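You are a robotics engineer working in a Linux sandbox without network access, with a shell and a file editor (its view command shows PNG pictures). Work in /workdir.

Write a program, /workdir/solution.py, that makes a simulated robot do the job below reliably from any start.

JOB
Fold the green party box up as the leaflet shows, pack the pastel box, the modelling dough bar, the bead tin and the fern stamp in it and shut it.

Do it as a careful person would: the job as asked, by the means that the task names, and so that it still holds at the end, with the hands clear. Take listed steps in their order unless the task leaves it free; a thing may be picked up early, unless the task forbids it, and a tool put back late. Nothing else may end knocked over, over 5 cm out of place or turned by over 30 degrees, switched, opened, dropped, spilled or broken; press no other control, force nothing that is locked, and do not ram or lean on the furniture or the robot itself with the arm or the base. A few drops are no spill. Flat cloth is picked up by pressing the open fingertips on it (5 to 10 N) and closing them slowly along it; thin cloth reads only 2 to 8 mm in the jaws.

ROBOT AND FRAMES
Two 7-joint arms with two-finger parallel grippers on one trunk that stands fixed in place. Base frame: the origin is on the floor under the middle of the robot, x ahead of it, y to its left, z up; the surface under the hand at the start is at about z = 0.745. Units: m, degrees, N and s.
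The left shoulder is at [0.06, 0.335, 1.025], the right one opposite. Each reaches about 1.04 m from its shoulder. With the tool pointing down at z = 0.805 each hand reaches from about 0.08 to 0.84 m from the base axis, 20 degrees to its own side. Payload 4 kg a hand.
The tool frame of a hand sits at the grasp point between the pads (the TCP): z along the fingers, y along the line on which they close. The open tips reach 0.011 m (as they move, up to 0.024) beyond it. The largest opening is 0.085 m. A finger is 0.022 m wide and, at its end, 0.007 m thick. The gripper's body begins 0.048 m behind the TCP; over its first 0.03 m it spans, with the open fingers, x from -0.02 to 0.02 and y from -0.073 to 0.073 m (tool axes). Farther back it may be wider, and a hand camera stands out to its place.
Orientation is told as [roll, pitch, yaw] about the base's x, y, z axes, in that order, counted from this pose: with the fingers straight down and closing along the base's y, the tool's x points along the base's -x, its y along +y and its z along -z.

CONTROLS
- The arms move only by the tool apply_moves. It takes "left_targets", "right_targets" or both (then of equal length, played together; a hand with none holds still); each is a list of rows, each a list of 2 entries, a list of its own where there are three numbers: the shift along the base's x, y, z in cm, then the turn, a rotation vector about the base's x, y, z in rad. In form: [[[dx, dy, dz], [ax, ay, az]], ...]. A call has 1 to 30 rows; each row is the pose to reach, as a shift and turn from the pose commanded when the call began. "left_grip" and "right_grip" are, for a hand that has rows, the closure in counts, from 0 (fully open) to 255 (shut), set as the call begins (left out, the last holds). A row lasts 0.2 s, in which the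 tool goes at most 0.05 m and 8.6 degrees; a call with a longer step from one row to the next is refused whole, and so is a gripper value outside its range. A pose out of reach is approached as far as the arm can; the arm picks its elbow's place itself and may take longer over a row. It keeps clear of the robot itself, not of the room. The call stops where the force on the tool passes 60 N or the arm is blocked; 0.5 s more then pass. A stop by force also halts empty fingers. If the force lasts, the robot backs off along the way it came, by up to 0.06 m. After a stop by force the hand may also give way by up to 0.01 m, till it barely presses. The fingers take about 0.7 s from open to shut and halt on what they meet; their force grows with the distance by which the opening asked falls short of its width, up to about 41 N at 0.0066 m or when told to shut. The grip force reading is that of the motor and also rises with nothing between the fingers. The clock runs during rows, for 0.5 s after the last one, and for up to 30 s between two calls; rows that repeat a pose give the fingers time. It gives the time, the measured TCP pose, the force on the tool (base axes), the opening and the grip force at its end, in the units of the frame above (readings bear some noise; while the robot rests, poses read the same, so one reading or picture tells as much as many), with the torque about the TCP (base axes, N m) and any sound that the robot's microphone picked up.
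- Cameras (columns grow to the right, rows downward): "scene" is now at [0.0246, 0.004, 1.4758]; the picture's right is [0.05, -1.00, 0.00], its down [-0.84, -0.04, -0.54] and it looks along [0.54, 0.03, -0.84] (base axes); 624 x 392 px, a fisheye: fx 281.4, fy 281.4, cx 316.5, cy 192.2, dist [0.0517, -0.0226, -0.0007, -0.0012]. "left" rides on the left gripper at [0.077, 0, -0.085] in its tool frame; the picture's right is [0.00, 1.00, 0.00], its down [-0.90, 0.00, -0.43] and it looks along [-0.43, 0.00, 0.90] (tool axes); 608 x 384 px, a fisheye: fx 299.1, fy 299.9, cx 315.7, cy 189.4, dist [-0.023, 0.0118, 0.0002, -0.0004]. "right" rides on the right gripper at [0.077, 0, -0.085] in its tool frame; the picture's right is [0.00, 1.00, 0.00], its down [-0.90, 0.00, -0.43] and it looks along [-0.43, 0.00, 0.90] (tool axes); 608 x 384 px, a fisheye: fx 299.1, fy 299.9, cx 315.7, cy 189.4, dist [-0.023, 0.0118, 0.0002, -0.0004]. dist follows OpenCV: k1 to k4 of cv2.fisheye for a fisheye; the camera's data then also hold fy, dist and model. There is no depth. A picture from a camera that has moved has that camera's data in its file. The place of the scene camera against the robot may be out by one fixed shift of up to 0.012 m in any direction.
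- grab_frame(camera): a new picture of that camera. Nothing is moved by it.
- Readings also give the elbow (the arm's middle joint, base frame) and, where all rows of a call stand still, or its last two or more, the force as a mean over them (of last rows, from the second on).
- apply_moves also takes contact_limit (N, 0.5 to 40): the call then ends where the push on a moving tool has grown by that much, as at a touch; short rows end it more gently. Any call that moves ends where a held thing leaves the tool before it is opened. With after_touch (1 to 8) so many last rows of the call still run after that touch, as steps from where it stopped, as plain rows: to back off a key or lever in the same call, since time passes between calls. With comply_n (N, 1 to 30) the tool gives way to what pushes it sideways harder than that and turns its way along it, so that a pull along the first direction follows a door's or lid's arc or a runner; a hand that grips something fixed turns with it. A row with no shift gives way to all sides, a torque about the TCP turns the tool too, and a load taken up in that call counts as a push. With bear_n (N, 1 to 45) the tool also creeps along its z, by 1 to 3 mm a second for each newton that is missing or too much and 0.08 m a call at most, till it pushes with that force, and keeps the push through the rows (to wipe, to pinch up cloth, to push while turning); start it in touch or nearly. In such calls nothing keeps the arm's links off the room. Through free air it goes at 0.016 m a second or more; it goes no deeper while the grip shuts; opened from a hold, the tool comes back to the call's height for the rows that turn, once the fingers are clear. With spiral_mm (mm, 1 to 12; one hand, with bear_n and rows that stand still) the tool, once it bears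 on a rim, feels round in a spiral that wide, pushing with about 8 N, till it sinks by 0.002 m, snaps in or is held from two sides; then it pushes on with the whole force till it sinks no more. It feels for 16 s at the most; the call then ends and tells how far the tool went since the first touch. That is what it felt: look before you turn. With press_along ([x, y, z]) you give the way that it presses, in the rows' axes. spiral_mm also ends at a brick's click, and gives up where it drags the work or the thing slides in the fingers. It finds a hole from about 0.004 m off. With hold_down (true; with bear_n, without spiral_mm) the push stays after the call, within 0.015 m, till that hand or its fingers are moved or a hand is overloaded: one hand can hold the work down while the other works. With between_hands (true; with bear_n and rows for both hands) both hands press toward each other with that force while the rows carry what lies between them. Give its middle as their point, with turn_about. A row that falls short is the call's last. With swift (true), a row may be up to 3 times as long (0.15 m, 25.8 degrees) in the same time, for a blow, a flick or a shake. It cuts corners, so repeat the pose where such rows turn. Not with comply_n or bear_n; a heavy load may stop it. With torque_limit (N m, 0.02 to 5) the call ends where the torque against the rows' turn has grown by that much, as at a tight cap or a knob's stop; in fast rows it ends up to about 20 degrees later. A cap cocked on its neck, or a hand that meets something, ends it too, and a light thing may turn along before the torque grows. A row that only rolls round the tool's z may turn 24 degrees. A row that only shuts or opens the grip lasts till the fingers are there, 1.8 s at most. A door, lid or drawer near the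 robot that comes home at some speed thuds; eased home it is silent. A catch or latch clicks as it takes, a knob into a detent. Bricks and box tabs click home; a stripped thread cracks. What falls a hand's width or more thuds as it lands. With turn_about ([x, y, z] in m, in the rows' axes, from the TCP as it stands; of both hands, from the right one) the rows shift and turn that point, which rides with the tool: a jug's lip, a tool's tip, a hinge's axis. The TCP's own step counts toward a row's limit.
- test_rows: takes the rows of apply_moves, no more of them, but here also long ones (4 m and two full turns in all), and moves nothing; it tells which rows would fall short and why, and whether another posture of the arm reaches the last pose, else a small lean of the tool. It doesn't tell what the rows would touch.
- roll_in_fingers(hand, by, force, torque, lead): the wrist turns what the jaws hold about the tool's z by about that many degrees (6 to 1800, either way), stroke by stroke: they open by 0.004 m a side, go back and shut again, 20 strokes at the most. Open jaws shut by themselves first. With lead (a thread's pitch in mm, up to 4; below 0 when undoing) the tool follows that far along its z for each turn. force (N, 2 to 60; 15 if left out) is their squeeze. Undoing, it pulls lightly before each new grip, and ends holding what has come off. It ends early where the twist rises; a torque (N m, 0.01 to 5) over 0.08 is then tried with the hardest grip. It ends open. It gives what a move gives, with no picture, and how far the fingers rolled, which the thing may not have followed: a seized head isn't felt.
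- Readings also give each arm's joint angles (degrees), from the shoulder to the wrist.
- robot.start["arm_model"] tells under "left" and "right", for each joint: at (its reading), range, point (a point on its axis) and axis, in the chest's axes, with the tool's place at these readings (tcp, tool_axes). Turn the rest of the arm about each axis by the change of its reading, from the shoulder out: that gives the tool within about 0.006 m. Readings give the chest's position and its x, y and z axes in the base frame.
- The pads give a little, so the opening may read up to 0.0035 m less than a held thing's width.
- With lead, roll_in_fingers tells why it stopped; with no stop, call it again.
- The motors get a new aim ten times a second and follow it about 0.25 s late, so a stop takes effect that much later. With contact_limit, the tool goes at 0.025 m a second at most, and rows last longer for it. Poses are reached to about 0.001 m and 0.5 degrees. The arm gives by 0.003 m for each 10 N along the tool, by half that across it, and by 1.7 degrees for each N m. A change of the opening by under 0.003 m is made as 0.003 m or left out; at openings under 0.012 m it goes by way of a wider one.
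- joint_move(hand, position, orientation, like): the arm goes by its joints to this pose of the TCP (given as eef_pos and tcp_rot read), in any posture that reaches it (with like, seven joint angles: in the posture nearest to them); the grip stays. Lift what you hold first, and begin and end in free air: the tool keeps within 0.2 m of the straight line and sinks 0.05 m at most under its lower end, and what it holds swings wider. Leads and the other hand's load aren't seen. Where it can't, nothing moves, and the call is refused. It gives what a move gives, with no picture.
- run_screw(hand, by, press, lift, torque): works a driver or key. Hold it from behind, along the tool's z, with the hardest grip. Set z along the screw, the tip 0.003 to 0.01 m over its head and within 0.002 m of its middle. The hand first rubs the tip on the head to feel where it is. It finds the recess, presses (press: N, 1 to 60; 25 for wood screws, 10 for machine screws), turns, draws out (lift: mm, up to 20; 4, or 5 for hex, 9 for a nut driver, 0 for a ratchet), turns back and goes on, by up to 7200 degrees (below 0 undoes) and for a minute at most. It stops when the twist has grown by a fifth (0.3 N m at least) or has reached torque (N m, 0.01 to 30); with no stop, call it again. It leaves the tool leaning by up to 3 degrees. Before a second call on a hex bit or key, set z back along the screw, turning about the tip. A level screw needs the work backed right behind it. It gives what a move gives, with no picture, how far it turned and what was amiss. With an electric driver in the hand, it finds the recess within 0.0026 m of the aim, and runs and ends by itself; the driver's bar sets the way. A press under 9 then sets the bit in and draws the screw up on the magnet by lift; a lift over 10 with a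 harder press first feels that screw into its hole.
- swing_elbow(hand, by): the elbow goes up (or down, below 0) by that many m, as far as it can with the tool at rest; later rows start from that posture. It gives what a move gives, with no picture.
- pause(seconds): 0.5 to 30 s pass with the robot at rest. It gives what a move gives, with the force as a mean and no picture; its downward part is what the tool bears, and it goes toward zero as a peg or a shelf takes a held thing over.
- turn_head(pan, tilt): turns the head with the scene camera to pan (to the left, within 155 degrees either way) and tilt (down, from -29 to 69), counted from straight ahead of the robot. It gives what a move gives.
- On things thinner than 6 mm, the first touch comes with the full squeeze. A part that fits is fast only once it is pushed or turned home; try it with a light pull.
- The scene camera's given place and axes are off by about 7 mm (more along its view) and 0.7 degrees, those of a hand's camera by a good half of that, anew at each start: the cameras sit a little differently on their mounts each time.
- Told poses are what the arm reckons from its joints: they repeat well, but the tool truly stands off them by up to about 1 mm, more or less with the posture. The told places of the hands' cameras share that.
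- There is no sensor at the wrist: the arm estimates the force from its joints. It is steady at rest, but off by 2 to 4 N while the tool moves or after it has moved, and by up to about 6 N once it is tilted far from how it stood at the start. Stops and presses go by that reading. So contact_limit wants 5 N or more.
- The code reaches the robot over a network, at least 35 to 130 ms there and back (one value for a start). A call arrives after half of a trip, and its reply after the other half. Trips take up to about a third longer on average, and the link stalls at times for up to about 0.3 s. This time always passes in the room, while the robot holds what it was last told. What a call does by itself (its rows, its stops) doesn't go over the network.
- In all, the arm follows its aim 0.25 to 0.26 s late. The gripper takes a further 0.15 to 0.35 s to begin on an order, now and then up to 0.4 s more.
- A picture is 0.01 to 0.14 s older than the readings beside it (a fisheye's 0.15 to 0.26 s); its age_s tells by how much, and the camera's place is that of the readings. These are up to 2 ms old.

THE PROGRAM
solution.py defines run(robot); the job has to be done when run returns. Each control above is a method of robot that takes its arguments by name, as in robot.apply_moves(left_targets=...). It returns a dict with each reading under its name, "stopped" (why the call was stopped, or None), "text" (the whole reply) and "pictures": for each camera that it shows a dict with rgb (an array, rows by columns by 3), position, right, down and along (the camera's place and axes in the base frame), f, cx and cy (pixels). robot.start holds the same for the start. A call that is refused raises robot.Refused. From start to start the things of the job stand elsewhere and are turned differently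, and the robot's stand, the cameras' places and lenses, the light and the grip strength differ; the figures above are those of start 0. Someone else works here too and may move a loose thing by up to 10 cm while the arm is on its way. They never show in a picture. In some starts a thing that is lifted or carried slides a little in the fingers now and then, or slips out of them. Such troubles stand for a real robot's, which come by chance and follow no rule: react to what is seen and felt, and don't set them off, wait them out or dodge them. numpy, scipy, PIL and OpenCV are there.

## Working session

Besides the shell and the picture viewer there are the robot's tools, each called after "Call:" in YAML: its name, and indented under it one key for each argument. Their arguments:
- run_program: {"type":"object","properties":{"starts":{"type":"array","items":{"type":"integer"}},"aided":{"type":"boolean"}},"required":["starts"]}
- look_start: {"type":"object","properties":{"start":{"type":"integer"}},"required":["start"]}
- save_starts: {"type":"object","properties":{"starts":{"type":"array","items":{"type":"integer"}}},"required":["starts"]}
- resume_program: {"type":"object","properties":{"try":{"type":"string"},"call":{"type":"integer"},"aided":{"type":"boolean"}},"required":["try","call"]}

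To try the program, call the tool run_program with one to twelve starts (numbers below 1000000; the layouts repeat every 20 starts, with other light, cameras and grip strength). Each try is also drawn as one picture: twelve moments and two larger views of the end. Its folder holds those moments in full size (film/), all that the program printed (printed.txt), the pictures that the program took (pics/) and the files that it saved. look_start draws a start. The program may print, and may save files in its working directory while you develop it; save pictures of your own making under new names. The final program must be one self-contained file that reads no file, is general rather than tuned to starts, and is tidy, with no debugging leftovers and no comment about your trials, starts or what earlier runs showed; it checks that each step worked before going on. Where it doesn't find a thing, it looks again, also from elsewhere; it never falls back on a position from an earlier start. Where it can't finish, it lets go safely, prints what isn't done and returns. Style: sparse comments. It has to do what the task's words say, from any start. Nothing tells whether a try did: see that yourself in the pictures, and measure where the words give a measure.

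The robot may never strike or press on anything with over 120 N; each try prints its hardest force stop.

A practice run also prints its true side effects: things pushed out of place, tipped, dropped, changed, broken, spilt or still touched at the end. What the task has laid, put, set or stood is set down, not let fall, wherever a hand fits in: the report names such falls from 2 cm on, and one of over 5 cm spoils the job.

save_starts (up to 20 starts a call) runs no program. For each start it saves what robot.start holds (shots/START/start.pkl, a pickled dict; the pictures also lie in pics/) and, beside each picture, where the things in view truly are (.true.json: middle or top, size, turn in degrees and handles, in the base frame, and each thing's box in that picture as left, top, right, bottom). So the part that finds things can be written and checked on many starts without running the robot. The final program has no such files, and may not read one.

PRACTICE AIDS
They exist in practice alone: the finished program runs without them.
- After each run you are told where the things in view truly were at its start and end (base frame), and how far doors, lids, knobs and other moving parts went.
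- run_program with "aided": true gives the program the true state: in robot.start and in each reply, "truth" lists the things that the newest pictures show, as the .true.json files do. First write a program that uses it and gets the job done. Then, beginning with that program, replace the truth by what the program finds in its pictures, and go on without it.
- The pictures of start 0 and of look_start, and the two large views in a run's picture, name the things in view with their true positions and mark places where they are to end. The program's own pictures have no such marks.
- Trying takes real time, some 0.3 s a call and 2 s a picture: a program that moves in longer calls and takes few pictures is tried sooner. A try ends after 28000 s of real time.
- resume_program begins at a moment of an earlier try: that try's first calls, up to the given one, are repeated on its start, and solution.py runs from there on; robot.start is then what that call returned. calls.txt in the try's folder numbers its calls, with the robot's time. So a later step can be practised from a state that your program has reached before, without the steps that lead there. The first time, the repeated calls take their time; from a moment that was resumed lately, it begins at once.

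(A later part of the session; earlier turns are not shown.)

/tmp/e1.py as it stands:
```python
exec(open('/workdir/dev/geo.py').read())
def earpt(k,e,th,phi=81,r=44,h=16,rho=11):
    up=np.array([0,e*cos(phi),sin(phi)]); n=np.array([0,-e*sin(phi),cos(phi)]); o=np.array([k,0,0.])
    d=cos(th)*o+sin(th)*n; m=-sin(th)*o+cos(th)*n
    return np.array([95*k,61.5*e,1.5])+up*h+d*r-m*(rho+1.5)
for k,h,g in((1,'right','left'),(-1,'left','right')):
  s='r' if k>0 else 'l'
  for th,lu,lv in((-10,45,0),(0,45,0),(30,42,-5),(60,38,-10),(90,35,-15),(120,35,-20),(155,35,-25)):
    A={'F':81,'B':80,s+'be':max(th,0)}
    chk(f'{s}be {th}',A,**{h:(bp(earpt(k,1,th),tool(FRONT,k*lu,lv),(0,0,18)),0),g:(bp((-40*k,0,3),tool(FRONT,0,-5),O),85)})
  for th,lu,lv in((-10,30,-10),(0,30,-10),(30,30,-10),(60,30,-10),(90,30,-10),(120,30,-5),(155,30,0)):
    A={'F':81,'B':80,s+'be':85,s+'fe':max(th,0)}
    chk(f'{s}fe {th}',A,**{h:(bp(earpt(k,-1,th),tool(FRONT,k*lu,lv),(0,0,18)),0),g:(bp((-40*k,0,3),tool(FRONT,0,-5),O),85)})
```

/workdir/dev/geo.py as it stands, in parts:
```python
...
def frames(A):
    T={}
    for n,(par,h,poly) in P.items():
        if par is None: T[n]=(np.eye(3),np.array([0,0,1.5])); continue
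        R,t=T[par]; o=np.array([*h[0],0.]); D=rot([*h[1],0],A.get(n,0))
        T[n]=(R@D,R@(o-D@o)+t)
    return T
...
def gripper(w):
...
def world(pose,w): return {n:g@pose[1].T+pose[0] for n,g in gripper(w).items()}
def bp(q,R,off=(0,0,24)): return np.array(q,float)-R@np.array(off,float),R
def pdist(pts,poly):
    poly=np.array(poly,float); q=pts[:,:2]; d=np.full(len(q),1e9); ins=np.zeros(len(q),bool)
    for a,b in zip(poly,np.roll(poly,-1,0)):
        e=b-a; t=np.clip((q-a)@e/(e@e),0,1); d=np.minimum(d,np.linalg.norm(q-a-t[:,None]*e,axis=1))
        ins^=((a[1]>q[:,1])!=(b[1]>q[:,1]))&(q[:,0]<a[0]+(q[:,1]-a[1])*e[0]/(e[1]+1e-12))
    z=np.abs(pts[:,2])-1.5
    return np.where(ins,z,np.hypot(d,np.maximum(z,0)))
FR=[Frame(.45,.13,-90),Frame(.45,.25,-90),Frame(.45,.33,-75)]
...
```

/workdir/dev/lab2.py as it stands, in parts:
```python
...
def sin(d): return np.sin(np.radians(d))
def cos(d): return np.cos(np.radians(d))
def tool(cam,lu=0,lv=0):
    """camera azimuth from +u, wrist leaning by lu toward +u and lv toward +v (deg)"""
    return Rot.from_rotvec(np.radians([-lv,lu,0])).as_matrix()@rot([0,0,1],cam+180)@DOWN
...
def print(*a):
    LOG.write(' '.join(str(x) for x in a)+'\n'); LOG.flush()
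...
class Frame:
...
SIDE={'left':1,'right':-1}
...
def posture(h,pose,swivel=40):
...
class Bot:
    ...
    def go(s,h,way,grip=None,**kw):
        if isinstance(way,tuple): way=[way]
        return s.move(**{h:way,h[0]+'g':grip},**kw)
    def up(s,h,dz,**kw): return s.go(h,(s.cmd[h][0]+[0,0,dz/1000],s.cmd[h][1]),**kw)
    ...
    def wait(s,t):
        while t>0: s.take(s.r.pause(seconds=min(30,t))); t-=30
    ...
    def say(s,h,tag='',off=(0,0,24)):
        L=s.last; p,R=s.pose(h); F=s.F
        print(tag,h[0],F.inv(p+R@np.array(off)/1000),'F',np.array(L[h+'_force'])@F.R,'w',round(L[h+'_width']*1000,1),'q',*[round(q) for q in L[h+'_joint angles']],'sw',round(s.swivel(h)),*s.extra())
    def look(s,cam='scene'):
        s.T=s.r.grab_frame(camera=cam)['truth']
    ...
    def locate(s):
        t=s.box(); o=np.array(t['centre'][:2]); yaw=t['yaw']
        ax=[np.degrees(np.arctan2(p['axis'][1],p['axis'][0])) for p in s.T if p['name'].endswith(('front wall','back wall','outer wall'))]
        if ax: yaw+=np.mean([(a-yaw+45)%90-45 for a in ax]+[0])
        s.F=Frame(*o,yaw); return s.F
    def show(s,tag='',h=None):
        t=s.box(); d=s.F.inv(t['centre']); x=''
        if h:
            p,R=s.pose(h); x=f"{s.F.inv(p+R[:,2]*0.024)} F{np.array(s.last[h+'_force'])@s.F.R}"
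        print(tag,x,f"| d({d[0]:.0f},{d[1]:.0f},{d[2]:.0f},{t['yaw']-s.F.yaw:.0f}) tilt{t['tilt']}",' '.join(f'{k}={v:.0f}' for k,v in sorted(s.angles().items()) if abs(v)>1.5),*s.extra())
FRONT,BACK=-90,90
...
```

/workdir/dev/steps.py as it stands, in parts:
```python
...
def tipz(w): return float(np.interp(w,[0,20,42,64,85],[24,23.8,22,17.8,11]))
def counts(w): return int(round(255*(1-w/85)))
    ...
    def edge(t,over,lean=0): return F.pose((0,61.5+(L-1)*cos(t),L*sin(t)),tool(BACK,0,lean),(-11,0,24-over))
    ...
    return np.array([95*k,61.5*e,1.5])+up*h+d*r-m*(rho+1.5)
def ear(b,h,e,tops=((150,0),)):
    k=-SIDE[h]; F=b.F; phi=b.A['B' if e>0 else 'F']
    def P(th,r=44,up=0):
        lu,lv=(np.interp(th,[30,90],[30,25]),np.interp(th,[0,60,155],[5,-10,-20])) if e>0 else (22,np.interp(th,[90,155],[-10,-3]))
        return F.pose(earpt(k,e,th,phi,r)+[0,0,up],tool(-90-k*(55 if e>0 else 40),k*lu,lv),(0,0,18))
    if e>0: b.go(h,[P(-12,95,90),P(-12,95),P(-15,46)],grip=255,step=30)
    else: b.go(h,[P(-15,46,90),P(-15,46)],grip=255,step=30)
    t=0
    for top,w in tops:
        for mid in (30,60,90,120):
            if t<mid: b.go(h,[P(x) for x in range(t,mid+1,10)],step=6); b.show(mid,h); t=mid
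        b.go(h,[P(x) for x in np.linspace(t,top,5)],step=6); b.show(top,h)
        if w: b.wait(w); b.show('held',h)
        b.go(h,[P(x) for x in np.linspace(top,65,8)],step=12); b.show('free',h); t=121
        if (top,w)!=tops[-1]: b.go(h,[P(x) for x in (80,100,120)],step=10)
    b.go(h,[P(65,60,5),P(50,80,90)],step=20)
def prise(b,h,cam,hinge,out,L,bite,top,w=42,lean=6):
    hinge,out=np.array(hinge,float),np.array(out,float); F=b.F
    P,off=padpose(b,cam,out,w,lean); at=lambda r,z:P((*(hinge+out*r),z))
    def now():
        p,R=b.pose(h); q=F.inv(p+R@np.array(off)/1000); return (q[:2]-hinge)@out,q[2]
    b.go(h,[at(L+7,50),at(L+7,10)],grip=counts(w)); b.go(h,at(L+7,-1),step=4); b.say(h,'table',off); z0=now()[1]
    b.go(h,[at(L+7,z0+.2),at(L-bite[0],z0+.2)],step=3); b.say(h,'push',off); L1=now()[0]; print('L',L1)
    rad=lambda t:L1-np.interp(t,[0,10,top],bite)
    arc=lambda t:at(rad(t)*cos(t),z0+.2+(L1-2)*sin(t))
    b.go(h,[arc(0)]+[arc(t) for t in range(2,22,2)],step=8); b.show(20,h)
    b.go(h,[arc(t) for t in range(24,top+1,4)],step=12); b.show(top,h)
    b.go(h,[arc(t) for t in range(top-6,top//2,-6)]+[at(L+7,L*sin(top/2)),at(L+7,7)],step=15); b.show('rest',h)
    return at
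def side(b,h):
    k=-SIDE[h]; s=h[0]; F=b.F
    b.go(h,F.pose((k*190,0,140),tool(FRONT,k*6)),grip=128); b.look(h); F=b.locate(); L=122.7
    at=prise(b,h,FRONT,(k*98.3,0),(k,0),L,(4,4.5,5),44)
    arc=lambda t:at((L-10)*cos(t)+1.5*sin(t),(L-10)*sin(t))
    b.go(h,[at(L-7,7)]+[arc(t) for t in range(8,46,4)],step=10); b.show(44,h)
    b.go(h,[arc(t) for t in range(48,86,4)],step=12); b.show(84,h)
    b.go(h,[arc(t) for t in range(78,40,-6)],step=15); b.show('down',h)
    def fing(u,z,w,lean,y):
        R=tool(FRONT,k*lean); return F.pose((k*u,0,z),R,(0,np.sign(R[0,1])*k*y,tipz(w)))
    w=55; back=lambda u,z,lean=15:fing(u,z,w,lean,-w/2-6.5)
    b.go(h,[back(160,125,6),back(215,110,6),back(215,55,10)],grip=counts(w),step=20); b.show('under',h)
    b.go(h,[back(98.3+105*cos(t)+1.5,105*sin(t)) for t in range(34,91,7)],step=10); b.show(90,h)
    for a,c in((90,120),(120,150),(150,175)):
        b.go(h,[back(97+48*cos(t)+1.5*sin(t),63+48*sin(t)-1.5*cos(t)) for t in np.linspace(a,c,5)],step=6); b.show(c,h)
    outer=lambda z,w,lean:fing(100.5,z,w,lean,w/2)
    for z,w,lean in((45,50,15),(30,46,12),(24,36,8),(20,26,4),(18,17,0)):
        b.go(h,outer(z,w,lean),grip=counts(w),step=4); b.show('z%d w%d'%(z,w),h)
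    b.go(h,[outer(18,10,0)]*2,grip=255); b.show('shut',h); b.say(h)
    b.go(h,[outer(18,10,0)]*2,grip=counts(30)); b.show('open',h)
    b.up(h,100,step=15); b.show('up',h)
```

Call:
resume_program:
  try: "022_start19"
  call: 114
  aided: true

```text
start 19: the program ran to its end; ended at 348 s after 28 calls; force stops 0; side effects: party box is still touched; picture: runs/025_start19/film.png
truly, at the start (base frame, m): green party box middle [0.453, 0.192, 0.746], turned -84.0 degrees; pastel box middle [0.511, -0.138, 0.762], turned -13.0 degrees; green party box inside top [0.457, 0.193, 0.748], turned -84.0 degrees; modelling dough bar middle [0.599, -0.16, 0.763], turned -20.0 degrees; bead tin middle [0.483, -0.226, 0.762], turned -21.0 degrees; fern stamp middle [0.572, -0.252, 0.763], turned -10.0 degrees; green party box right back ear middle [0.555, 0.08, 0.746], turned to 0.0 degrees (shut 90.0, open 0.0); green party box back wall middle [0.543, 0.202, 0.746], turned to -0.0 degrees (shut 90.0, open 0.0); green party box right outer wall middle [0.467, 0.065, 0.746], turned to 0.0 degrees (shut 90.0, open 0.0); green party box right wall top middle [0.471, 0.032, 0.746], turned to 0.0 degrees (shut 90.0, open 0.0); green party box right lid wing middle [0.645, 0.104, 0.746], turned to 0.0 degrees (shut 90.0, open 0.0); green party box lid middle [0.632, 0.212, 0.746], turned to -0.0 degrees (shut 90.0, open 0.0); green party box right inner wall middle [0.474, 0.0, 0.746], turned to 0.0 degrees (shut 90.0, open 0.0); green party box right front ear middle [0.377, 0.061, 0.746], turned to -0.0 degrees (shut 90.0, open 0.0); green party box front wall middle [0.363, 0.182, 0.746], turned to 0.0 degrees (shut 90.0, open 0.0); green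 party box left back ear middle [0.528, 0.324, 0.746], turned to 0.0 degrees (shut 90.0, open 0.0)
truly, at the end (base frame, m): green party box middle [0.459, 0.192, 0.746], turned -81.0 degrees; pastel box middle [0.511, -0.138, 0.762], turned -13.0 degrees; green party box inside top [0.463, 0.192, 0.748], turned -81.0 degrees; modelling dough bar middle [0.599, -0.16, 0.763], turned -20.0 degrees; bead tin middle [0.483, -0.226, 0.762], turned -21.0 degrees; fern stamp middle [0.572, -0.252, 0.763], turned -10.0 degrees; green party box back wall middle [0.53, 0.203, 0.774], turned to 69.9 degrees (shut 90.0, open 0.0); green party box left outer wall middle [0.44, 0.318, 0.747], turned to 0.5 degrees (shut 90.0, open 0.0); green party box right lid wing middle [0.561, 0.105, 0.865], turned to 50.7 degrees (shut 90.0, open 0.0); green party box front wall middle [0.39, 0.181, 0.774], turned to 72.5 degrees (shut 90.0, open 0.0); green party box left back ear middle [0.511, 0.323, 0.773], turned to -0.7 degrees (shut 90.0, open 0.0); green party box left front ear middle [0.371, 0.302, 0.773], turned to -1.0 degrees (shut 90.0, open 0.0); green party box right front ear middle [0.43, 0.091, 0.782], turned to 89.2 degrees (shut 90.0, open 0.0); green party box right back ear middle [0.52, 0.101, 0.782], turned to 81.1 degrees (shut 90.0, open 0.0); green party box left wall top middle [0.435, 0.351, 0.747], turned to -0.0 degrees (shut 90.0, open 0.0); green party box lid middle [0.561, 0.207, 0.858], turned to -0.5 degrees (shut 90.0, open 0.0)
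truly, parts that move: green party box right back ear turns from 90 (shut) to 0 (open) degrees: 0 at the start, 0 to 84 on the way, 81.1 at the end; green party box back wall turns from 90 (shut) to 0 (open) degrees: -0 at the start, -0 to 69.9 on the way, 69.9 at the end; green party box right outer wall turns from 90 (shut) to 0 (open) degrees: 0 at the start, 0 to 9.5 on the way, 0.6 at the end; green party box right wall top turns from 90 (shut) to 0 (open) degrees: 0 at the start, 0 to 11.3 on the way, 0.2 at the end; green party box right lid wing turns from 90 (shut) to 0 (open) degrees: 0 at the start, 0 to 50.8 on the way, 50.7 at the end; green party box lid turns from 90 (shut) to 0 (open) degrees: -0 at the start, -0.5 to -0 on the way, -0.5 at the end; green party box right inner wall turns from 90 (shut) to 0 (open) degrees: 0 at the start, 0 to 10.6 on the way, 0.4 at the end; green party box right front ear turns from 90 (shut) to 0 (open) degrees: -0 at the start, -0 to 89.9 on the way, 89.2 at the end
```

```bash
cd /workdir; ./L
```

```text
/workdir/runs/025_start19/
  | d(0,0,1,0) tilt0 B=69 F=72 rbe=84 rfe=89 rw=51
table r [228.    0.4   1. ] F [-1.1 -0.3  5.7] w 42.0 q 0 67 -65 89 63 62 110 sw 58
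push r [220.3  -0.1   1.2] F [ 6.9 -3.   1.5] w 42.8 q 2 67 -65 88 63 62 109 sw 58
L 121.98902970400108
20 [189.4  -0.2  43.1] F[ 4.2 -0.3  0.4] | d(0,0,1,0) tilt0 B=69 F=72 rbe=84 rfe=89 ri=11 ro=10 rt=11
44 [161.   -0.3  85.6] F[ 0.7  2.3 -1.5] | d(0,0,1,0) tilt0 B=69 F=72 rbe=84 rfe=89 rw=51
rest [206.5  -0.8   7.2] F[ 0.5 -0.6  1.1] | d(0,0,1,0) tilt0 B=69 F=72 rbe=84
44 [158.8   0.5  79.4] F[ 0.3 -0.5 -1.4] | d(0,0,1,0) tilt0 B=69 F=72 rbe=84 rfe=89 rw=51
84 [ 90.7  -0.1 112.9] F[ 0.8 -1.6 -1. ] | d(0,0,1,0) tilt0 B=69 F=72 rbe=84 rfe=89 rw=51
down [161.7  -0.5  75.4] F[-0.4 -1.5  2.2] | d(0,0,1,0) tilt0 B=69 F=72 rbe=84 rfe=89 rw=51
under [247.8  -0.4  44.5] F[-0.2 -0.5  2.1] | d(0,0,1,0) tilt0 B=69 F=72
90 [131.    0.   92.3] F[ 1.3  0.5 -0.8] | d(0,0,1,0) tilt0 B=69 F=72 rbe=84 rfe=89 rw=51
120 [105.9   0.4  91.8] F[ 1.1 -0.2  0.5] | d(0,0,1,0) tilt0 B=69 F=72 rbe=84 rfe=89 rw=51
150 [87.4 -0.2 75.4] F[ 0.3 -0.9  2.3] | d(0,0,1,0) tilt0 B=69 F=72 rbe=84 rfe=89 rw=51
175 [80.8 -0.3 55.9] F[ 0.7 -0.1  2.2] | d(0,0,1,0) tilt0 B=69 F=72 rbe=84 rfe=89 rw=51
z45 w50 [75.1  0.3 47.7] F[ 0.6 -0.7  0.4] | d(0,0,1,0) tilt0 B=69 F=72 rbe=84 rfe=89 rw=51
z30 w46 [77.1 -0.3 31.9] F[0.3 0.2 2. ] | d(0,0,1,0) tilt0 B=69 F=72 rbe=84 rfe=89 rw=51
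z24 w36 [82.5 -0.1 25. ] F[-1.7 -1.3  2.2] | d(0,0,1,0) tilt0 B=70 F=72 rbe=83 rfe=89 rw=51
z20 w26 [86.2  0.1 21.2] F[ 0.5 -1.5  1.6] | d(0,0,1,0) tilt0 B=70 F=72 rbe=81 rfe=89
z18 w17 [91.5 -0.  18.7] F[-0.8 -1.4  1.1] | d(0,0,1,0) tilt0 B=70 F=72 rbe=80 rfe=89
shut [95.2 -0.  18.2] F[-2.2  0.   0.3] | d(0,0,1,0) tilt0 B=70 F=72 rbe=81 rfe=90
 r [95.2 -0.  18.2] F [-2.2  0.   0.3] w 2.8 q 21 69 -62 70 59 73 107 sw 56
open [95.3 -0.5 18.4] F[-0.9 -1.6  1. ] | d(0,0,1,0) tilt0 B=70 F=72 rbe=81 rfe=89
up [ 95.1  -0.1 118.6] F[ 0.5 -1.2 -0.1] | d(0,0,1,0) tilt0 B=70 F=72 rbe=81 rfe=89 rw=51
  | d(0,0,1,0) tilt0 B=70 F=72 rbe=81 rfe=89 rw=51
```

```bash
cd /workdir
python3 - <<'E'
s=open('dev/steps.py').read()
s=s.replace("at=prise(b,h,FRONT,(k*98.3,0),(k,0),L,(4,4.5,5),44)","at0=prise(b,h,FRONT,(k*161,0),(k,0),60,(4,4.5,4.5),60); at=lambda r,z:at0(r-62.7,z)")
s=s.replace("""    arc=lambda t:at((L-10)*cos(t)+1.5*sin(t),(L-10)*sin(t))
    b.go(h,[at(L-7,7)]+[arc(t) for t in range(8,46,4)],step=10); b.show(44,h)""","""    rad=lambda t:np.interp(t,[4,24],[116,111])
    arc=lambda t:at(rad(t)*cos(t)+1.5*sin(t),rad(t)*sin(t))
    b.go(h,[arc(t) for t in range(4,22,4)],step=10); b.show(20,h)
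    b.go(h,[arc(t) for t in range(24,46,4)],step=10); b.show(44,h)""")
open('dev/steps.py','w').write(s)
E
cat dev/lab2.py dev/steps.py > solution.py; cat >> solution.py <<'E'
def run(robot):
    b=Bot(robot); b.look(); F=b.locate(); b.show()
    side(b,'right')
    b.look(); b.look('left'); b.look('right');b.show()
E
```

```text
(no output)
```

Call:
resume_program:
  try: "022_start19"
  call: 114
  aided: true

```text
start 19: the program ran to its end; ended at 349 s after 29 calls; force stops 1, the hardest at 60 N; side effects: party box is still touched; party box right side is still touched; party box right inner is still touched; picture: runs/026_start19/film.png
truly, at the start (base frame, m): green party box middle [0.453, 0.192, 0.746], turned -84.0 degrees; pastel box middle [0.511, -0.138, 0.762], turned -13.0 degrees; green party box inside top [0.457, 0.193, 0.748], turned -84.0 degrees; modelling dough bar middle [0.599, -0.16, 0.763], turned -20.0 degrees; bead tin middle [0.483, -0.226, 0.762], turned -21.0 degrees; fern stamp middle [0.572, -0.252, 0.763], turned -10.0 degrees; green party box right back ear middle [0.555, 0.08, 0.746], turned to 0.0 degrees (shut 90.0, open 0.0); green party box back wall middle [0.543, 0.202, 0.746], turned to -0.0 degrees (shut 90.0, open 0.0); green party box right outer wall middle [0.467, 0.065, 0.746], turned to 0.0 degrees (shut 90.0, open 0.0); green party box right wall top middle [0.471, 0.032, 0.746], turned to 0.0 degrees (shut 90.0, open 0.0); green party box right lid wing middle [0.645, 0.104, 0.746], turned to 0.0 degrees (shut 90.0, open 0.0); green party box lid middle [0.632, 0.212, 0.746], turned to -0.0 degrees (shut 90.0, open 0.0); green party box right inner wall middle [0.474, 0.0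, 0.746], turned to 0.0 degrees (shut 90.0, open 0.0); green party box right front ear middle [0.377, 0.061, 0.746], turned to -0.0 degrees (shut 90.0, open 0.0); green party box front wall middle [0.363, 0.182, 0.746], turned to 0.0 degrees (shut 90.0, open 0.0); green party box left back ear middle [0.528, 0.324, 0.746], turned to 0.0 degrees (shut 90.0, open 0.0)
truly, at the end (base frame, m): green party box middle [0.461, 0.192, 0.746], turned -81.0 degrees; pastel box middle [0.511, -0.138, 0.762], turned -13.0 degrees; green party box inside top [0.465, 0.193, 0.748], turned -81.0 degrees; modelling dough bar middle [0.599, -0.16, 0.763], turned -20.0 degrees; bead tin middle [0.483, -0.226, 0.762], turned -21.0 degrees; fern stamp middle [0.572, -0.252, 0.763], turned -10.0 degrees; green party box right wall top middle [0.475, 0.097, 0.809], turned to 13.7 degrees (shut 90.0, open 0.0); green party box right inner wall middle [0.471, 0.123, 0.798], turned to 103.9 degrees (shut 90.0, open 0.0); green party box right outer wall middle [0.476, 0.096, 0.776], turned to 91.2 degrees (shut 90.0, open 0.0); green party box right front ear middle [0.432, 0.093, 0.782], turned to 92.9 degrees (shut 90.0, open 0.0); green party box back wall middle [0.531, 0.203, 0.775], turned to 71.4 degrees (shut 90.0, open 0.0); green party box left outer wall middle [0.441, 0.319, 0.747], turned to 0.6 degrees (shut 90.0, open 0.0); green party box front wall middle [0.391, 0.181, 0.774], turned to 72.6 degrees (shut 90.0, open 0.0); green party box right lid wing middle [0.56, 0.105, 0.866], turned to 50.6 degrees (shut 90.0, open 0.0); green party box left back ear middle [0.512, 0.324, 0.773], turned to -0.7 degrees (shut 90.0, open 0.0); green party box left front ear middle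 [0.372, 0.302, 0.773], turned to -1.0 degrees (shut 90.0, open 0.0)
truly, parts that move: green party box right back ear turns from 90 (shut) to 0 (open) degrees: 0 at the start, 0 to 103.8 on the way, 92.8 at the end; green party box back wall turns from 90 (shut) to 0 (open) degrees: -0 at the start, -0 to 71.4 on the way, 71.4 at the end; green party box right outer wall turns from 90 (shut) to 0 (open) degrees: 0 at the start, 0 to 95.1 on the way, 91.2 at the end; green party box right wall top turns from 90 (shut) to 0 (open) degrees: 0 at the start, 0 to 23.2 on the way, 13.7 at the end; green party box right lid wing turns from 90 (shut) to 0 (open) degrees: 0 at the start, 0 to 50.8 on the way, 50.6 at the end; green party box lid turns from 90 (shut) to 0 (open) degrees: -0 at the start, -0.5 to -0 on the way, -0.5 at the end; green party box right inner wall turns from 90 (shut) to 0 (open) degrees: 0 at the start, 0 to 107.5 on the way, 103.9 at the end; green party box right front ear turns from 90 (shut) to 0 (open) degrees: -0 at the start, -0 to 106.3 on the way, 92.9 at the end
```

```bash
cd /workdir; ./L
```

```text
/workdir/runs/026_start19/
  | d(0,0,1,0) tilt0 B=69 F=72 rbe=84 rfe=89 rw=51
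table r [228.3  -0.    1. ] F [-0.5 -0.8  4.7] w 42.0 q 0 67 -65 89 63 62 110 sw 58
push r [220.1   0.5   1.3] F [ 6.5 -2.9  1.7] w 42.8 q 2 68 -65 88 62 62 109 sw 58
L 59.125477637507316
20 [195.8   0.5  20.4] F[ 7.9 -1.7  0.6] | d(0,0,1,0) tilt0 B=69 F=72 rbe=84 rfe=89 ri=9 rt=9
60 [169.8   0.4  52.6] F[ 6.7 -2.6  4.6] | d(0,0,1,0) tilt0 B=69 F=72 rbe=84 rfe=89 ri=40 rt=20
rest [206.8  -0.1   7.2] F[-0.5 -1.1  1.8] | d(0,0,1,0) tilt0 B=69 F=72 rbe=84 ri=15 rt=5
20 [182.4   0.1  38.9] F[ 2.  -0.3 -0.9] | d(0,0,1,0) tilt0 B=69 F=72 rbe=84 rfe=89 ri=25 ro=8 rt=11
44 [157.9   0.1  77.9] F[ 2.2 -0.6 -0.6] | d(0,0,1,0) tilt0 B=69 F=72 rbe=84 rfe=89 ri=31 ro=23 rt=15 rw=51
84 [ 89.8  -0.1 111. ] F[2.2 0.1 1.6] | d(0,0,1,0) tilt0 B=69 F=72 rbe=84 rfe=89 ri=33 ro=61 rt=16 rw=51
down [160.4  -0.6  74.4] F[ 0.1 -0.1  2.1] | d(0,0,1,0) tilt0 B=69 F=72 rbe=84 rfe=89 ri=20 ro=33 rt=8 rw=51
under [247.5   0.1  44.9] F[-1.1 -0.6  1.3] | d(0,0,1,0) tilt0 B=69 F=72 ri=17 ro=27 rt=7
90 [131.1   0.4  92.5] F[2.9 0.7 1.8] | d(0,0,1,0) tilt0 B=69 F=72 rbe=84 rfe=89 ri=26 ro=75 rt=12 rw=51
120 [105.7   0.1  92.7] F[ 1.8 -0.4  2.4] | d(0,0,1,0) tilt0 B=69 F=72 rbe=88 rfe=89 ri=28 ro=86 rt=13 rw=51
150 [87.5 -0.  76. ] F[ 0.4 -0.3  3.4] | d(0,0,1,0) tilt0 B=69 F=72 rbe=96 rfe=96 ri=40 ro=92 rt=20 rw=51
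175 [80.6  0.4 57. ] F[-1.4  0.   4. ] | d(0,0,1,0) tilt0 B=69 F=72 rbe=98 rfe=99 ri=63 ro=93 rt=23 rw=51
z45 w50 [75.5  0.2 49. ] F[ 1.1 -0.7  4.3] | d(0,0,1,0) tilt0 B=69 F=72 rbe=104 rfe=106 ri=75 ro=95 rt=23 rw=51
z30 w46 [74.9 -0.2 43.3] F[ 1.6 -3.1 19.9] | d(0,0,1,0) tilt0 B=69 F=72 rbe=94 rfe=95 ri=98 ro=92 rt=13 rw=51
z24 w36 [78.1  0.1 45.4] F[ 4.2 -6.5 31.2] | d(0,0,1,0) tilt0 B=69 F=72 rbe=93 rfe=94 ri=101 ro=92 rt=13 rw=51
z20 w26 [79.1  0.1 45.3] F[ 0.6 -6.2 35.4] | d(0,0,1,0) tilt0 B=69 F=72 rbe=92 rfe=93 ri=104 ro=91 rt=12 rw=51
z18 w17 [79.8  0.2 45.8] F[-2.7 -5.1 38.6] | d(0,0,1,0) tilt0 B=70 F=72 rbe=91 rfe=92 ri=106 ro=91 rt=12 rw=51
shut [80.9  0.  45.9] F[-8.4 -3.6 38.4] | d(0,0,1,0) tilt0 B=70 F=72 rbe=89 rfe=90 ri=107 ro=90 rt=12 rw=51
 r [80.9  0.  45.9] F [-8.4 -3.6 38.4] w 38.4 q 20 67 -64 70 58 73 108 sw 58
open [81.1 -0.  45.7] F[-9.1 -3.5 38.5] | d(0,0,1,0) tilt0 B=71 F=72 rbe=89 rfe=90 ri=108 ro=90 rt=12 rw=51
  !!66.8mm 2.9deg r [83.2  0.9 52. ] F [1.4 0.4 9.3] w 30.8 q 20 66 -64 70 57 73 109 sw 57 stops so far: 1, the hardest at 60 N stopped in row 3 (left hand): the force on the tool passed its limit at 60 N (the readings are from after the stop); the commanded pose is now the measured one
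up [83.2  0.9 52. ] F[1.4 0.4 9.3] | d(0,2,1,0) tilt0 B=71 F=73 rbe=93 rfe=94 ri=103 ro=91 rt=14 rw=51 stops so far: 1, the hardest at 60 N stopped in row 3 (left hand): the force on the tool passed its limit at 60 N (the readings are from after the stop); the commanded pose is now the measured one
  | d(0,2,1,0) tilt0 B=71 F=73 rfe=93 ri=104 ro=91 rt=14 rw=51 stops so far: 1, the hardest at 60 N stopped in row 3 (left hand): the force on the tool passed its limit at 60 N (the readings are from after the stop); the commanded pose is now the measured one
```

```bash
cd /workdir; ls runs/026_start19/pics; python3 - <<'E'
from PIL import Image
import glob
f=sorted(glob.glob('runs/026_start19/pics/*.png'))[-3:]
ims=[Image.open(x).convert('RGB') for x in f]; print(f)
s=ims[0].crop((200,100,420,260)).resize((880,640),Image.LANCZOS)
W=Image.new('RGB',(880+608,768)); W.paste(s,(0,0)); W.paste(ims[1],(880,0)); W.paste(ims[2],(880,384)); W.save('/tmp/v.png')
E
```

```text
149_scene.json
149_scene.png
151_right.json
151_right.png
177_scene.json
177_scene.png
178_left.json
178_left.png
179_right.json
179_right.png
['runs/026_start19/pics/177_scene.png', 'runs/026_start19/pics/178_left.png', 'runs/026_start19/pics/179_right.png']
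```

View /tmp/v.png

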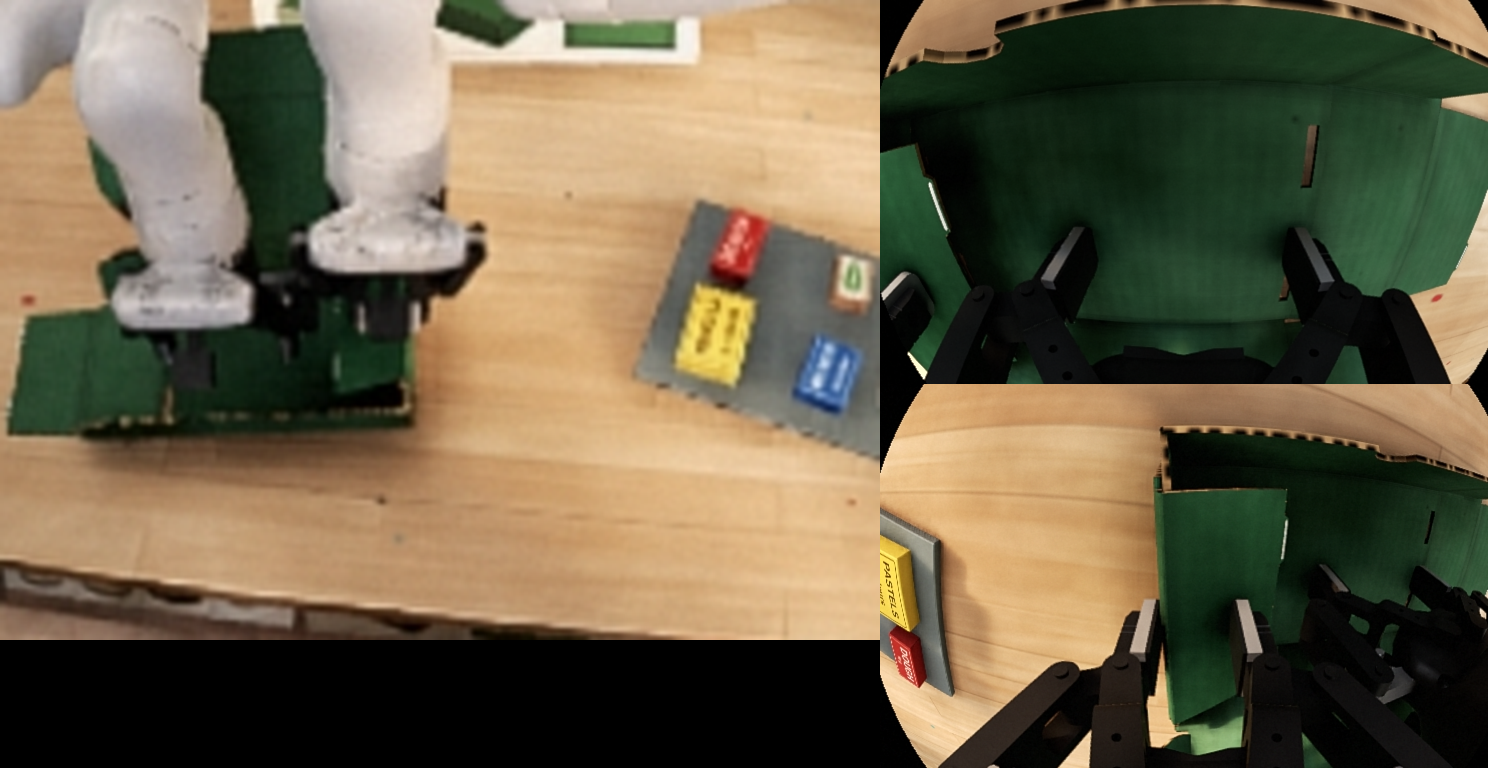

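```bash
cd /workdir
cat > /tmp/e4.py <<'E'
exec(open('/tmp/e1.py').read().split("for k,h,g")[0])
def clr(A,pose,w,panels):
    T=frames(A); g=np.vstack(list(world(pose,w).values()))
    return min(pdist((g-T[n][1])@T[n][0],P[n][2]).min() for n in panels)
for cam in (-115,-130,-145):
  for LU,LV in (([33,36,36,28,25],[5,-10,-20,-22,-22]),([38,40,36,28,25],[0,-12,-22,-25,-22]),([30,30,30,25,22],[0,-15,-25,-25,-22])):
    out=[]
    for th in range(-15,151,15):
        lu,lv=[np.interp(th,[0,30,50,80,150],x) for x in(LU,LV)]
        pose=bp(earpt(1,1,th,h=11),tool(cam,lu,lv),(0,0,18))
        out.append(min(clr({'B':B,'F':81},pose,0,['rw','L','F','rfe']) for B in(77,88)))
    q=[posture('right',F.pose(earpt(1,1,th),tool(cam,np.interp(th,[0,30,50,80,150],LU),np.interp(th,[0,30,50,80,150],LV))))[0][6] for F in FR for th in(0,50,150)]
    q+=[posture('left',F.pose(earpt(-1,1,th),tool(-180-cam,-np.interp(th,[0,30,50,80,150],LU),np.interp(th,[0,30,50,80,150],LV))))[0][6] for F in FR for th in(0,50,150)]
    print(cam,LU[0],np.round(out).astype(int),np.round(q).astype(int))
E
python3 /tmp/e4.py
```

```text
-115 33 [14  7  3  5 15 26 32 35 32 27 22 15] [ 129  -10   14  118   -5   25  134   77   67  155 -168   24  165 -167   85  163 -168   57]
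-115 38 [11  3  7 13 18 29 34 33 31 27 24 15] [ 137  -13   14  121   -8   25  139   57   67  164 -108   24  173 -163   85  172 -162   57]
-115 30 [ 6 -1 -1  0 20 30 33 33 30 27 24 16] [ 116   -4   20  104    2   30  129   47   69  150   16   29  163 -174   74  161 -180   54]
-130 33 [15 18  4  5 14 16 24 25 18 15 18 18] [114 -25  -1 103 -20  10 119  62  52 140 177   9 150 178  70 148 177  42]
-130 38 [22 19 12 13 17 20 28 23 15 14 17 18] [ 122  -28   -1  106  -23   10  124   42   52  149 -123    9  158 -178   70  157 -177   42]
-130 30 [12 11 -1  1 12 22 29 22 15 14 17 18] [101 -19   5  89 -13  15 114  32  54 135   1  14 148 171  59 146 165  39]
-145 33 [-1 10 20 15 13 17 15 13  9  6  9  9] [ 99 -40 -16  88 -35  -5 104  47  37 125 162  -6 135 163  55 133 162  27]
-145 38 [13 24 22 23 17 20 20 10  6  5  8  9] [ 107  -43  -16   91  -38   -5  109   27   37  134 -138   -6  143  167   55  142  168   27]
-145 30 [ 5 15  9  7 13 18 19 10  7  5  9  9] [ 86 -34 -10  74 -28   0  99  17  39 120 -14  -1 133 156  44 131 150  24]
```

```bash
cd /workdir; cat > /tmp/e5.py <<'E'
exec(open('/tmp/e1.py').read().split("for k,h,g")[0])
FR[:]=[Frame(.45,.14,-90),Frame(.45,.22,-100),Frame(.45,.31,-70),Frame(.45,.28,-90)]
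G=np.vstack(list(gripper(0).values()))[::3]
H=cKDTree(np.vstack(list(world(bp((-45,0,3),tool(FRONT),(0,0,tipz(50))),50).values())))
TS=[frames({'B':B,'F':79}) for B in(78,88)]
def clr(pose):
    g=G@pose[1].T+pose[0]; g=g[g[:,2]<260]
    return min([pdist((g-T[n][1])@T[n][0],P[n][2]).min() for T in TS for n in('rw','L')]+[pdist((g-TS[0][n][1])@TS[0][n][0],P[n][2]).min() for n in('F','rfe')]+[H.query(g[g[:,0]<40],distance_upper_bound=40)[0].min() if (g[:,0]<40).any() else 40])
def joints(th,cam,lu,lv):
    m=99
    for F in FR:
        for sw in(45,65):
            for h,k in(('right',1),('left',-1)):
                q=posture(h,F.pose(earpt(k,1,th),tool(cam if k>0 else -180-cam,k*lu,lv)),sw)[0]
                m=min(m,q[5]-15,(175-abs(q[6]))/1.5,117-q[5],145-q[3])
    return m
for th in(-12,15,30,45,60,90,120,148):
    res=[]
    for cam in range(-190,-90,15):
        for lu in range(0,41,8):
            for lv in range(-24,17,8):
                j=joints(th,cam,lu,lv)
                if j<8: continue
                c=clr(bp(earpt(1,1,th,h=12,r=46),tool(cam,lu,lv),(0,0,18)))
                res.append((min(c,j*1.0),c,j,cam,lu,lv))
    res.sort(reverse=True); print(th,' '.join('[c%.0f j%.0f %d %d %d]'%r[1:] for r in res[:7]))
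E
time python3 /tmp/e5.py
```

```text
-12 [c24 j19 -190 32 16] [c18 j17 -190 24 16] [c27 j15 -190 40 16] [c21 j15 -130 40 16] [c14 j13 -130 32 8] [c10 j13 -115 24 8] [c10 j15 -145 40 16]
15 [c22 j19 -130 32 16] [c17 j14 -160 24 -8] [c15 j12 -145 40 16] [c30 j12 -130 40 16] [c13 j11 -175 16 -16] [c11 j17 -145 24 0] [c15 j11 -145 32 8]
30 [c15 j17 -160 24 0] [c15 j18 -130 32 16] [c21 j14 -175 24 -8] [c11 j18 -145 32 16] [c11 j19 -175 16 -8] [c17 j11 -190 16 -16] [c12 j11 -175 16 -16]
45 [c17 j17 -175 24 0] [c17 j17 -145 32 16] [c18 j13 -175 24 -8] [c12 j13 -190 24 -8] [c12 j18 -190 16 -8] [c17 j11 -190 16 -16] [c19 j11 -100 16 -16]
60 [c15 j16 -100 16 -8] [c21 j12 -190 24 -8] [c13 j12 -175 24 -8] [c19 j11 -115 8 -16] [c20 j11 -115 16 -16] [c19 j11 -100 16 -16] [c15 j11 -190 16 -16]
90 [c11 j16 -115 16 -8] [c21 j10 -115 24 -8] [c20 j10 -130 0 -16] [c20 j10 -115 0 -16] [c19 j10 -100 0 -16] [c12 j10 -145 0 -16] [c22 j10 -115 16 -16]
120 [c12 j11 -145 0 -16] [c11 j11 -130 0 -16] [c20 j9 -130 8 -16] [c13 j9 -145 8 -16] [c10 j9 -115 8 -16] [c21 j9 -130 16 -16] [c19 j9 -100 16 -16]
148 [c10 j11 -130 16 -16] [c10 j12 -130 8 -16] [c8 j11 -115 16 -16] [c3 j11 -100 16 -16] [c3 j13 -130 0 -16] [c3 j12 -115 8 -16] [c2 j11 -145 16 -16]
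real	0m14.563s
user	0m14.652s
sys	0m0.056s
```

```bash
cd /workdir; cat > /tmp/e6.py <<'E'
exec(open('/tmp/e5.py').read().split("for th in(-12")[0])
TS[:]=[frames({'B':B,'F':79}) for B in(77,86)]
for K in (dict(t=[0,30,60,90,120],cam=[-165,-165,-170,-150,-130],lu=[24,24,22,14,12],lv=[-6,-6,-12,-17,-19]),
          dict(t=[0,30,60,90,120],cam=[-162,-162,-162,-145,-130],lu=[25,25,25,17,12],lv=[-8,-10,-16,-20,-20]),
          dict(t=[0,30,60,90,120],cam=[-160,-160,-160,-140,-130],lu=[26,26,26,20,15],lv=[-4,-8,-16,-20,-20])):
  o=[];j=[]
  for th in range(-15,151,15):
    cam,lu,lv=[np.interp(th,K['t'],K[n]) for n in('cam','lu','lv')]
    o.append(clr(bp(earpt(1,1,th,h=12,r=46),tool(cam,lu,lv),(0,0,18)))); j.append(joints(th,cam,lu,lv))
  print(np.round(o).astype(int),np.round(j).astype(int))
E
python3 /tmp/e6.py
```

```text
[-1  9 19 16 11  4  5 16 21 23 17 15] [16 16 15 14 13  9 10  8  7  6  7  8]
[ 5 17 19 13  9  8 12 20 19 22 16 14] [14 13 12 11  6  2  5  6  5  5  6  7]
[ 0 11 19 13  9  9 13 22 20 22 20 16] [15 14 12 11  7  1  3  5  5  5  6  7]
```

```bash
cd /workdir; python3 - <<'E'
s=open('dev/steps.py').read()
a=s.index("def ear(b,h,e"); c=s.index("def prise(")
s=s[:a]+"""def ear(b,h,e,top=150,w=0):
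    k=-SIDE[h]; F=b.F; phi=80
    def P(th,r=46,up=0):
        if e>0: cam,lu,lv=[np.interp(th,[0,30,60,90,120],x) for x in([72,72,72,55,40],[25,25,25,17,12],[-8,-10,-16,-20,-20])]
        else: cam,lu,lv=40,15,np.interp(th,[90,150],[-10,-3])
        return F.pose(earpt(k,e,th,phi,r,11)+[0,0,up],tool(-90-k*cam,k*lu,lv),(0,0,18))
    if e>0: b.go(h,[P(0,100,90),P(0,100,5),P(-9,85),P(-12,50)],grip=255,step=30)
    else: b.go(h,[P(-18,50,90),P(-18,50)],grip=255,step=30)
    t=0
    for mid in (30,60,90,120):
        b.go(h,[P(x) for x in range(t,mid+1,10)],step=8); b.show(mid,h); t=mid
    b.go(h,[P(x) for x in np.linspace(t,top,5)],step=6); b.show(top,h); b.say(h)
    if w: b.wait(w); b.show('held',h)
    b.go(h,[P(x) for x in np.linspace(top,75,7)]+[P(68,62,5),P(68,75,80)],step=15); b.show('free',h)
def nudge(b,h):
    k=-SIDE[h]; F=b.F; R=tool(FRONT,k*5)
    b.go(h,[F.pose((k*70,-102,100),R),F.pose((k*70,-102,42),R)],step=30); b.go(h,F.pose((k*70,-76.5,42),R),step=5); b.show('nudge',h)
    b.go(h,[F.pose((k*70,-95,45),R),F.pose((k*70,-95,100),R),F.pose((k*70,0,270),R),F.pose((k*70,180,270),R),F.pose((k*70,180,190),R)],step=30)
    b.go(h,F.pose((k*70,88,205),R),step=12); b.show('nudge',h)
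    b.go(h,[F.pose((k*70,130,205),R),F.pose((k*70,130,270),R),F.pose((k*190,0,270),R)],step=30); b.show('free',h)
"""+s[c:]
a=s.index("    b.go(h,[back(160,125,6)"); c=s.index("    outer=lambda")
s=s[:a]+"""    b.go(h,[back(160,125,6),back(215,110,6),back(215,62,10)],grip=counts(w),step=20); b.show('under',h)
    for way in([(195,62),(165,80),(135,92)],[(112,88),(97,84)],[(84,80)],[(75,72)],[(72,64)],[(60,64),(50,62)]):
        b.go(h,[back(*x) for x in way],step=8); b.show(way[-1],h)
"""+s[c:]
s=s.replace("""        b.go(h,outer(z,w,lean),grip=counts(w),step=4); b.show('z%d w%d'%(z,w),h)
""","""        b.go(h,outer(z,w,lean),grip=counts(w),step=4); b.show('z%d w%d'%(z,w),h)
        if np.linalg.norm(b.last[h+'_force'])>18: return b.up(h,100,grip=counts(55),step=10)
""")
open('dev/steps.py','w').write(s)
E
cat dev/lab2.py dev/steps.py > solution.py; cat >> solution.py <<'E'
def run(robot):
    b=Bot(robot); b.look(); F=b.locate(); b.show()
    b.up('right',70)
    b.go('right',F.pose((170,-90,130),tool(-145,25,0)))
    ear(b,'right',1,152)
    ear(b,'right',-1,145)
    b.look()
    nudge(b,'right')
    side(b,'right')
    b.look(); b.look('left'); b.look('right');b.show()
E
```

```text
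(no output)
```

Call:
resume_program:
  try: "021_start19"
  call: 82
  aided: true

```text
start 19: the program ran to its end; ended at 328 s after 48 calls; force stops 0; side effects: party box is still touched; picture: runs/027_start19/film.png
truly, at the start (base frame, m): green party box middle [0.453, 0.192, 0.746], turned -84.0 degrees; pastel box middle [0.511, -0.138, 0.762], turned -13.0 degrees; green party box inside top [0.457, 0.193, 0.748], turned -84.0 degrees; modelling dough bar middle [0.599, -0.16, 0.763], turned -20.0 degrees; bead tin middle [0.483, -0.226, 0.762], turned -21.0 degrees; fern stamp middle [0.572, -0.252, 0.763], turned -10.0 degrees; green party box right back ear middle [0.555, 0.08, 0.746], turned to 0.0 degrees (shut 90.0, open 0.0); green party box back wall middle [0.543, 0.202, 0.746], turned to -0.0 degrees (shut 90.0, open 0.0); green party box right outer wall middle [0.467, 0.065, 0.746], turned to 0.0 degrees (shut 90.0, open 0.0); green party box right wall top middle [0.471, 0.032, 0.746], turned to 0.0 degrees (shut 90.0, open 0.0); green party box right lid wing middle [0.645, 0.104, 0.746], turned to 0.0 degrees (shut 90.0, open 0.0); green party box lid middle [0.632, 0.212, 0.746], turned to -0.0 degrees (shut 90.0, open 0.0); green party box right inner wall middle [0.474, 0.0, 0.746], turned to 0.0 degrees (shut 90.0, open 0.0); green party box right front ear middle [0.377, 0.061, 0.746], turned to -0.0 degrees (shut 90.0, open 0.0); green party box front wall middle [0.363, 0.182, 0.746], turned to 0.0 degrees (shut 90.0, open 0.0); green party box left back ear middle [0.528, 0.324, 0.746], turned to 0.0 degrees (shut 90.0, open 0.0)
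truly, at the end (base frame, m): green party box middle [0.458, 0.191, 0.746], turned -82.0 degrees; pastel box middle [0.511, -0.138, 0.762], turned -13.0 degrees; green party box inside top [0.462, 0.192, 0.748], turned -82.0 degrees; modelling dough bar middle [0.599, -0.16, 0.763], turned -20.0 degrees; bead tin middle [0.483, -0.226, 0.762], turned -21.0 degrees; fern stamp middle [0.572, -0.252, 0.763], turned -10.0 degrees; green party box back wall middle [0.529, 0.202, 0.774], turned to 70.5 degrees (shut 90.0, open 0.0); green party box left outer wall middle [0.44, 0.318, 0.747], turned to 0.1 degrees (shut 90.0, open 0.0); green party box right inner wall middle [0.477, 0.065, 0.828], turned to 33.0 degrees (shut 90.0, open 0.0); green party box front wall middle [0.39, 0.181, 0.775], turned to 74.7 degrees (shut 90.0, open 0.0); green party box left back ear middle [0.511, 0.323, 0.773], turned to -0.7 degrees (shut 90.0, open 0.0); green party box left front ear middle [0.372, 0.302, 0.774], turned to -1.1 degrees (shut 90.0, open 0.0); green party box right lid wing middle [0.575, 0.098, 0.86], turned to 0.0 degrees (shut 90.0, open 0.0); green party box right wall top middle [0.478, 0.058, 0.797], turned to 22.0 degrees (shut 90.0, open 0.0); green party box left wall top middle [0.435, 0.351, 0.747], turned to -0.0 degrees (shut 90.0, open 0.0); green party box right back ear middle [0.518, 0.098, 0.782], turned to 77.3 degrees (shut 90.0, open 0.0)
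truly, parts that move: green party box right back ear turns from 90 (shut) to 0 (open) degrees: 0 at the start, -1.4 to 150.1 on the way, 77.3 at the end; green party box back wall turns from 90 (shut) to 0 (open) degrees: -0 at the start, -0 to 87.1 on the way, 70.5 at the end; green party box right outer wall turns from 90 (shut) to 0 (open) degrees: 0 at the start, 0 to 95 on the way, 93.6 at the end; green party box right wall top turns from 90 (shut) to 0 (open) degrees: 0 at the start, 0 to 43.9 on the way, 22 at the end; green party box right lid wing turns from 90 (shut) to 0 (open) degrees: 0 at the start, 0 to 0 on the way, 0 at the end; green party box lid turns from 90 (shut) to 0 (open) degrees: -0 at the start, -0 to 0.2 on the way, 0.1 at the end; green party box right inner wall turns from 90 (shut) to 0 (open) degrees: 0 at the start, 0 to 68.9 on the way, 33 at the end; green party box right front ear turns from 90 (shut) to 0 (open) degrees: -0 at the start, -1.2 to 147.3 on the way, 103.2 at the end
```

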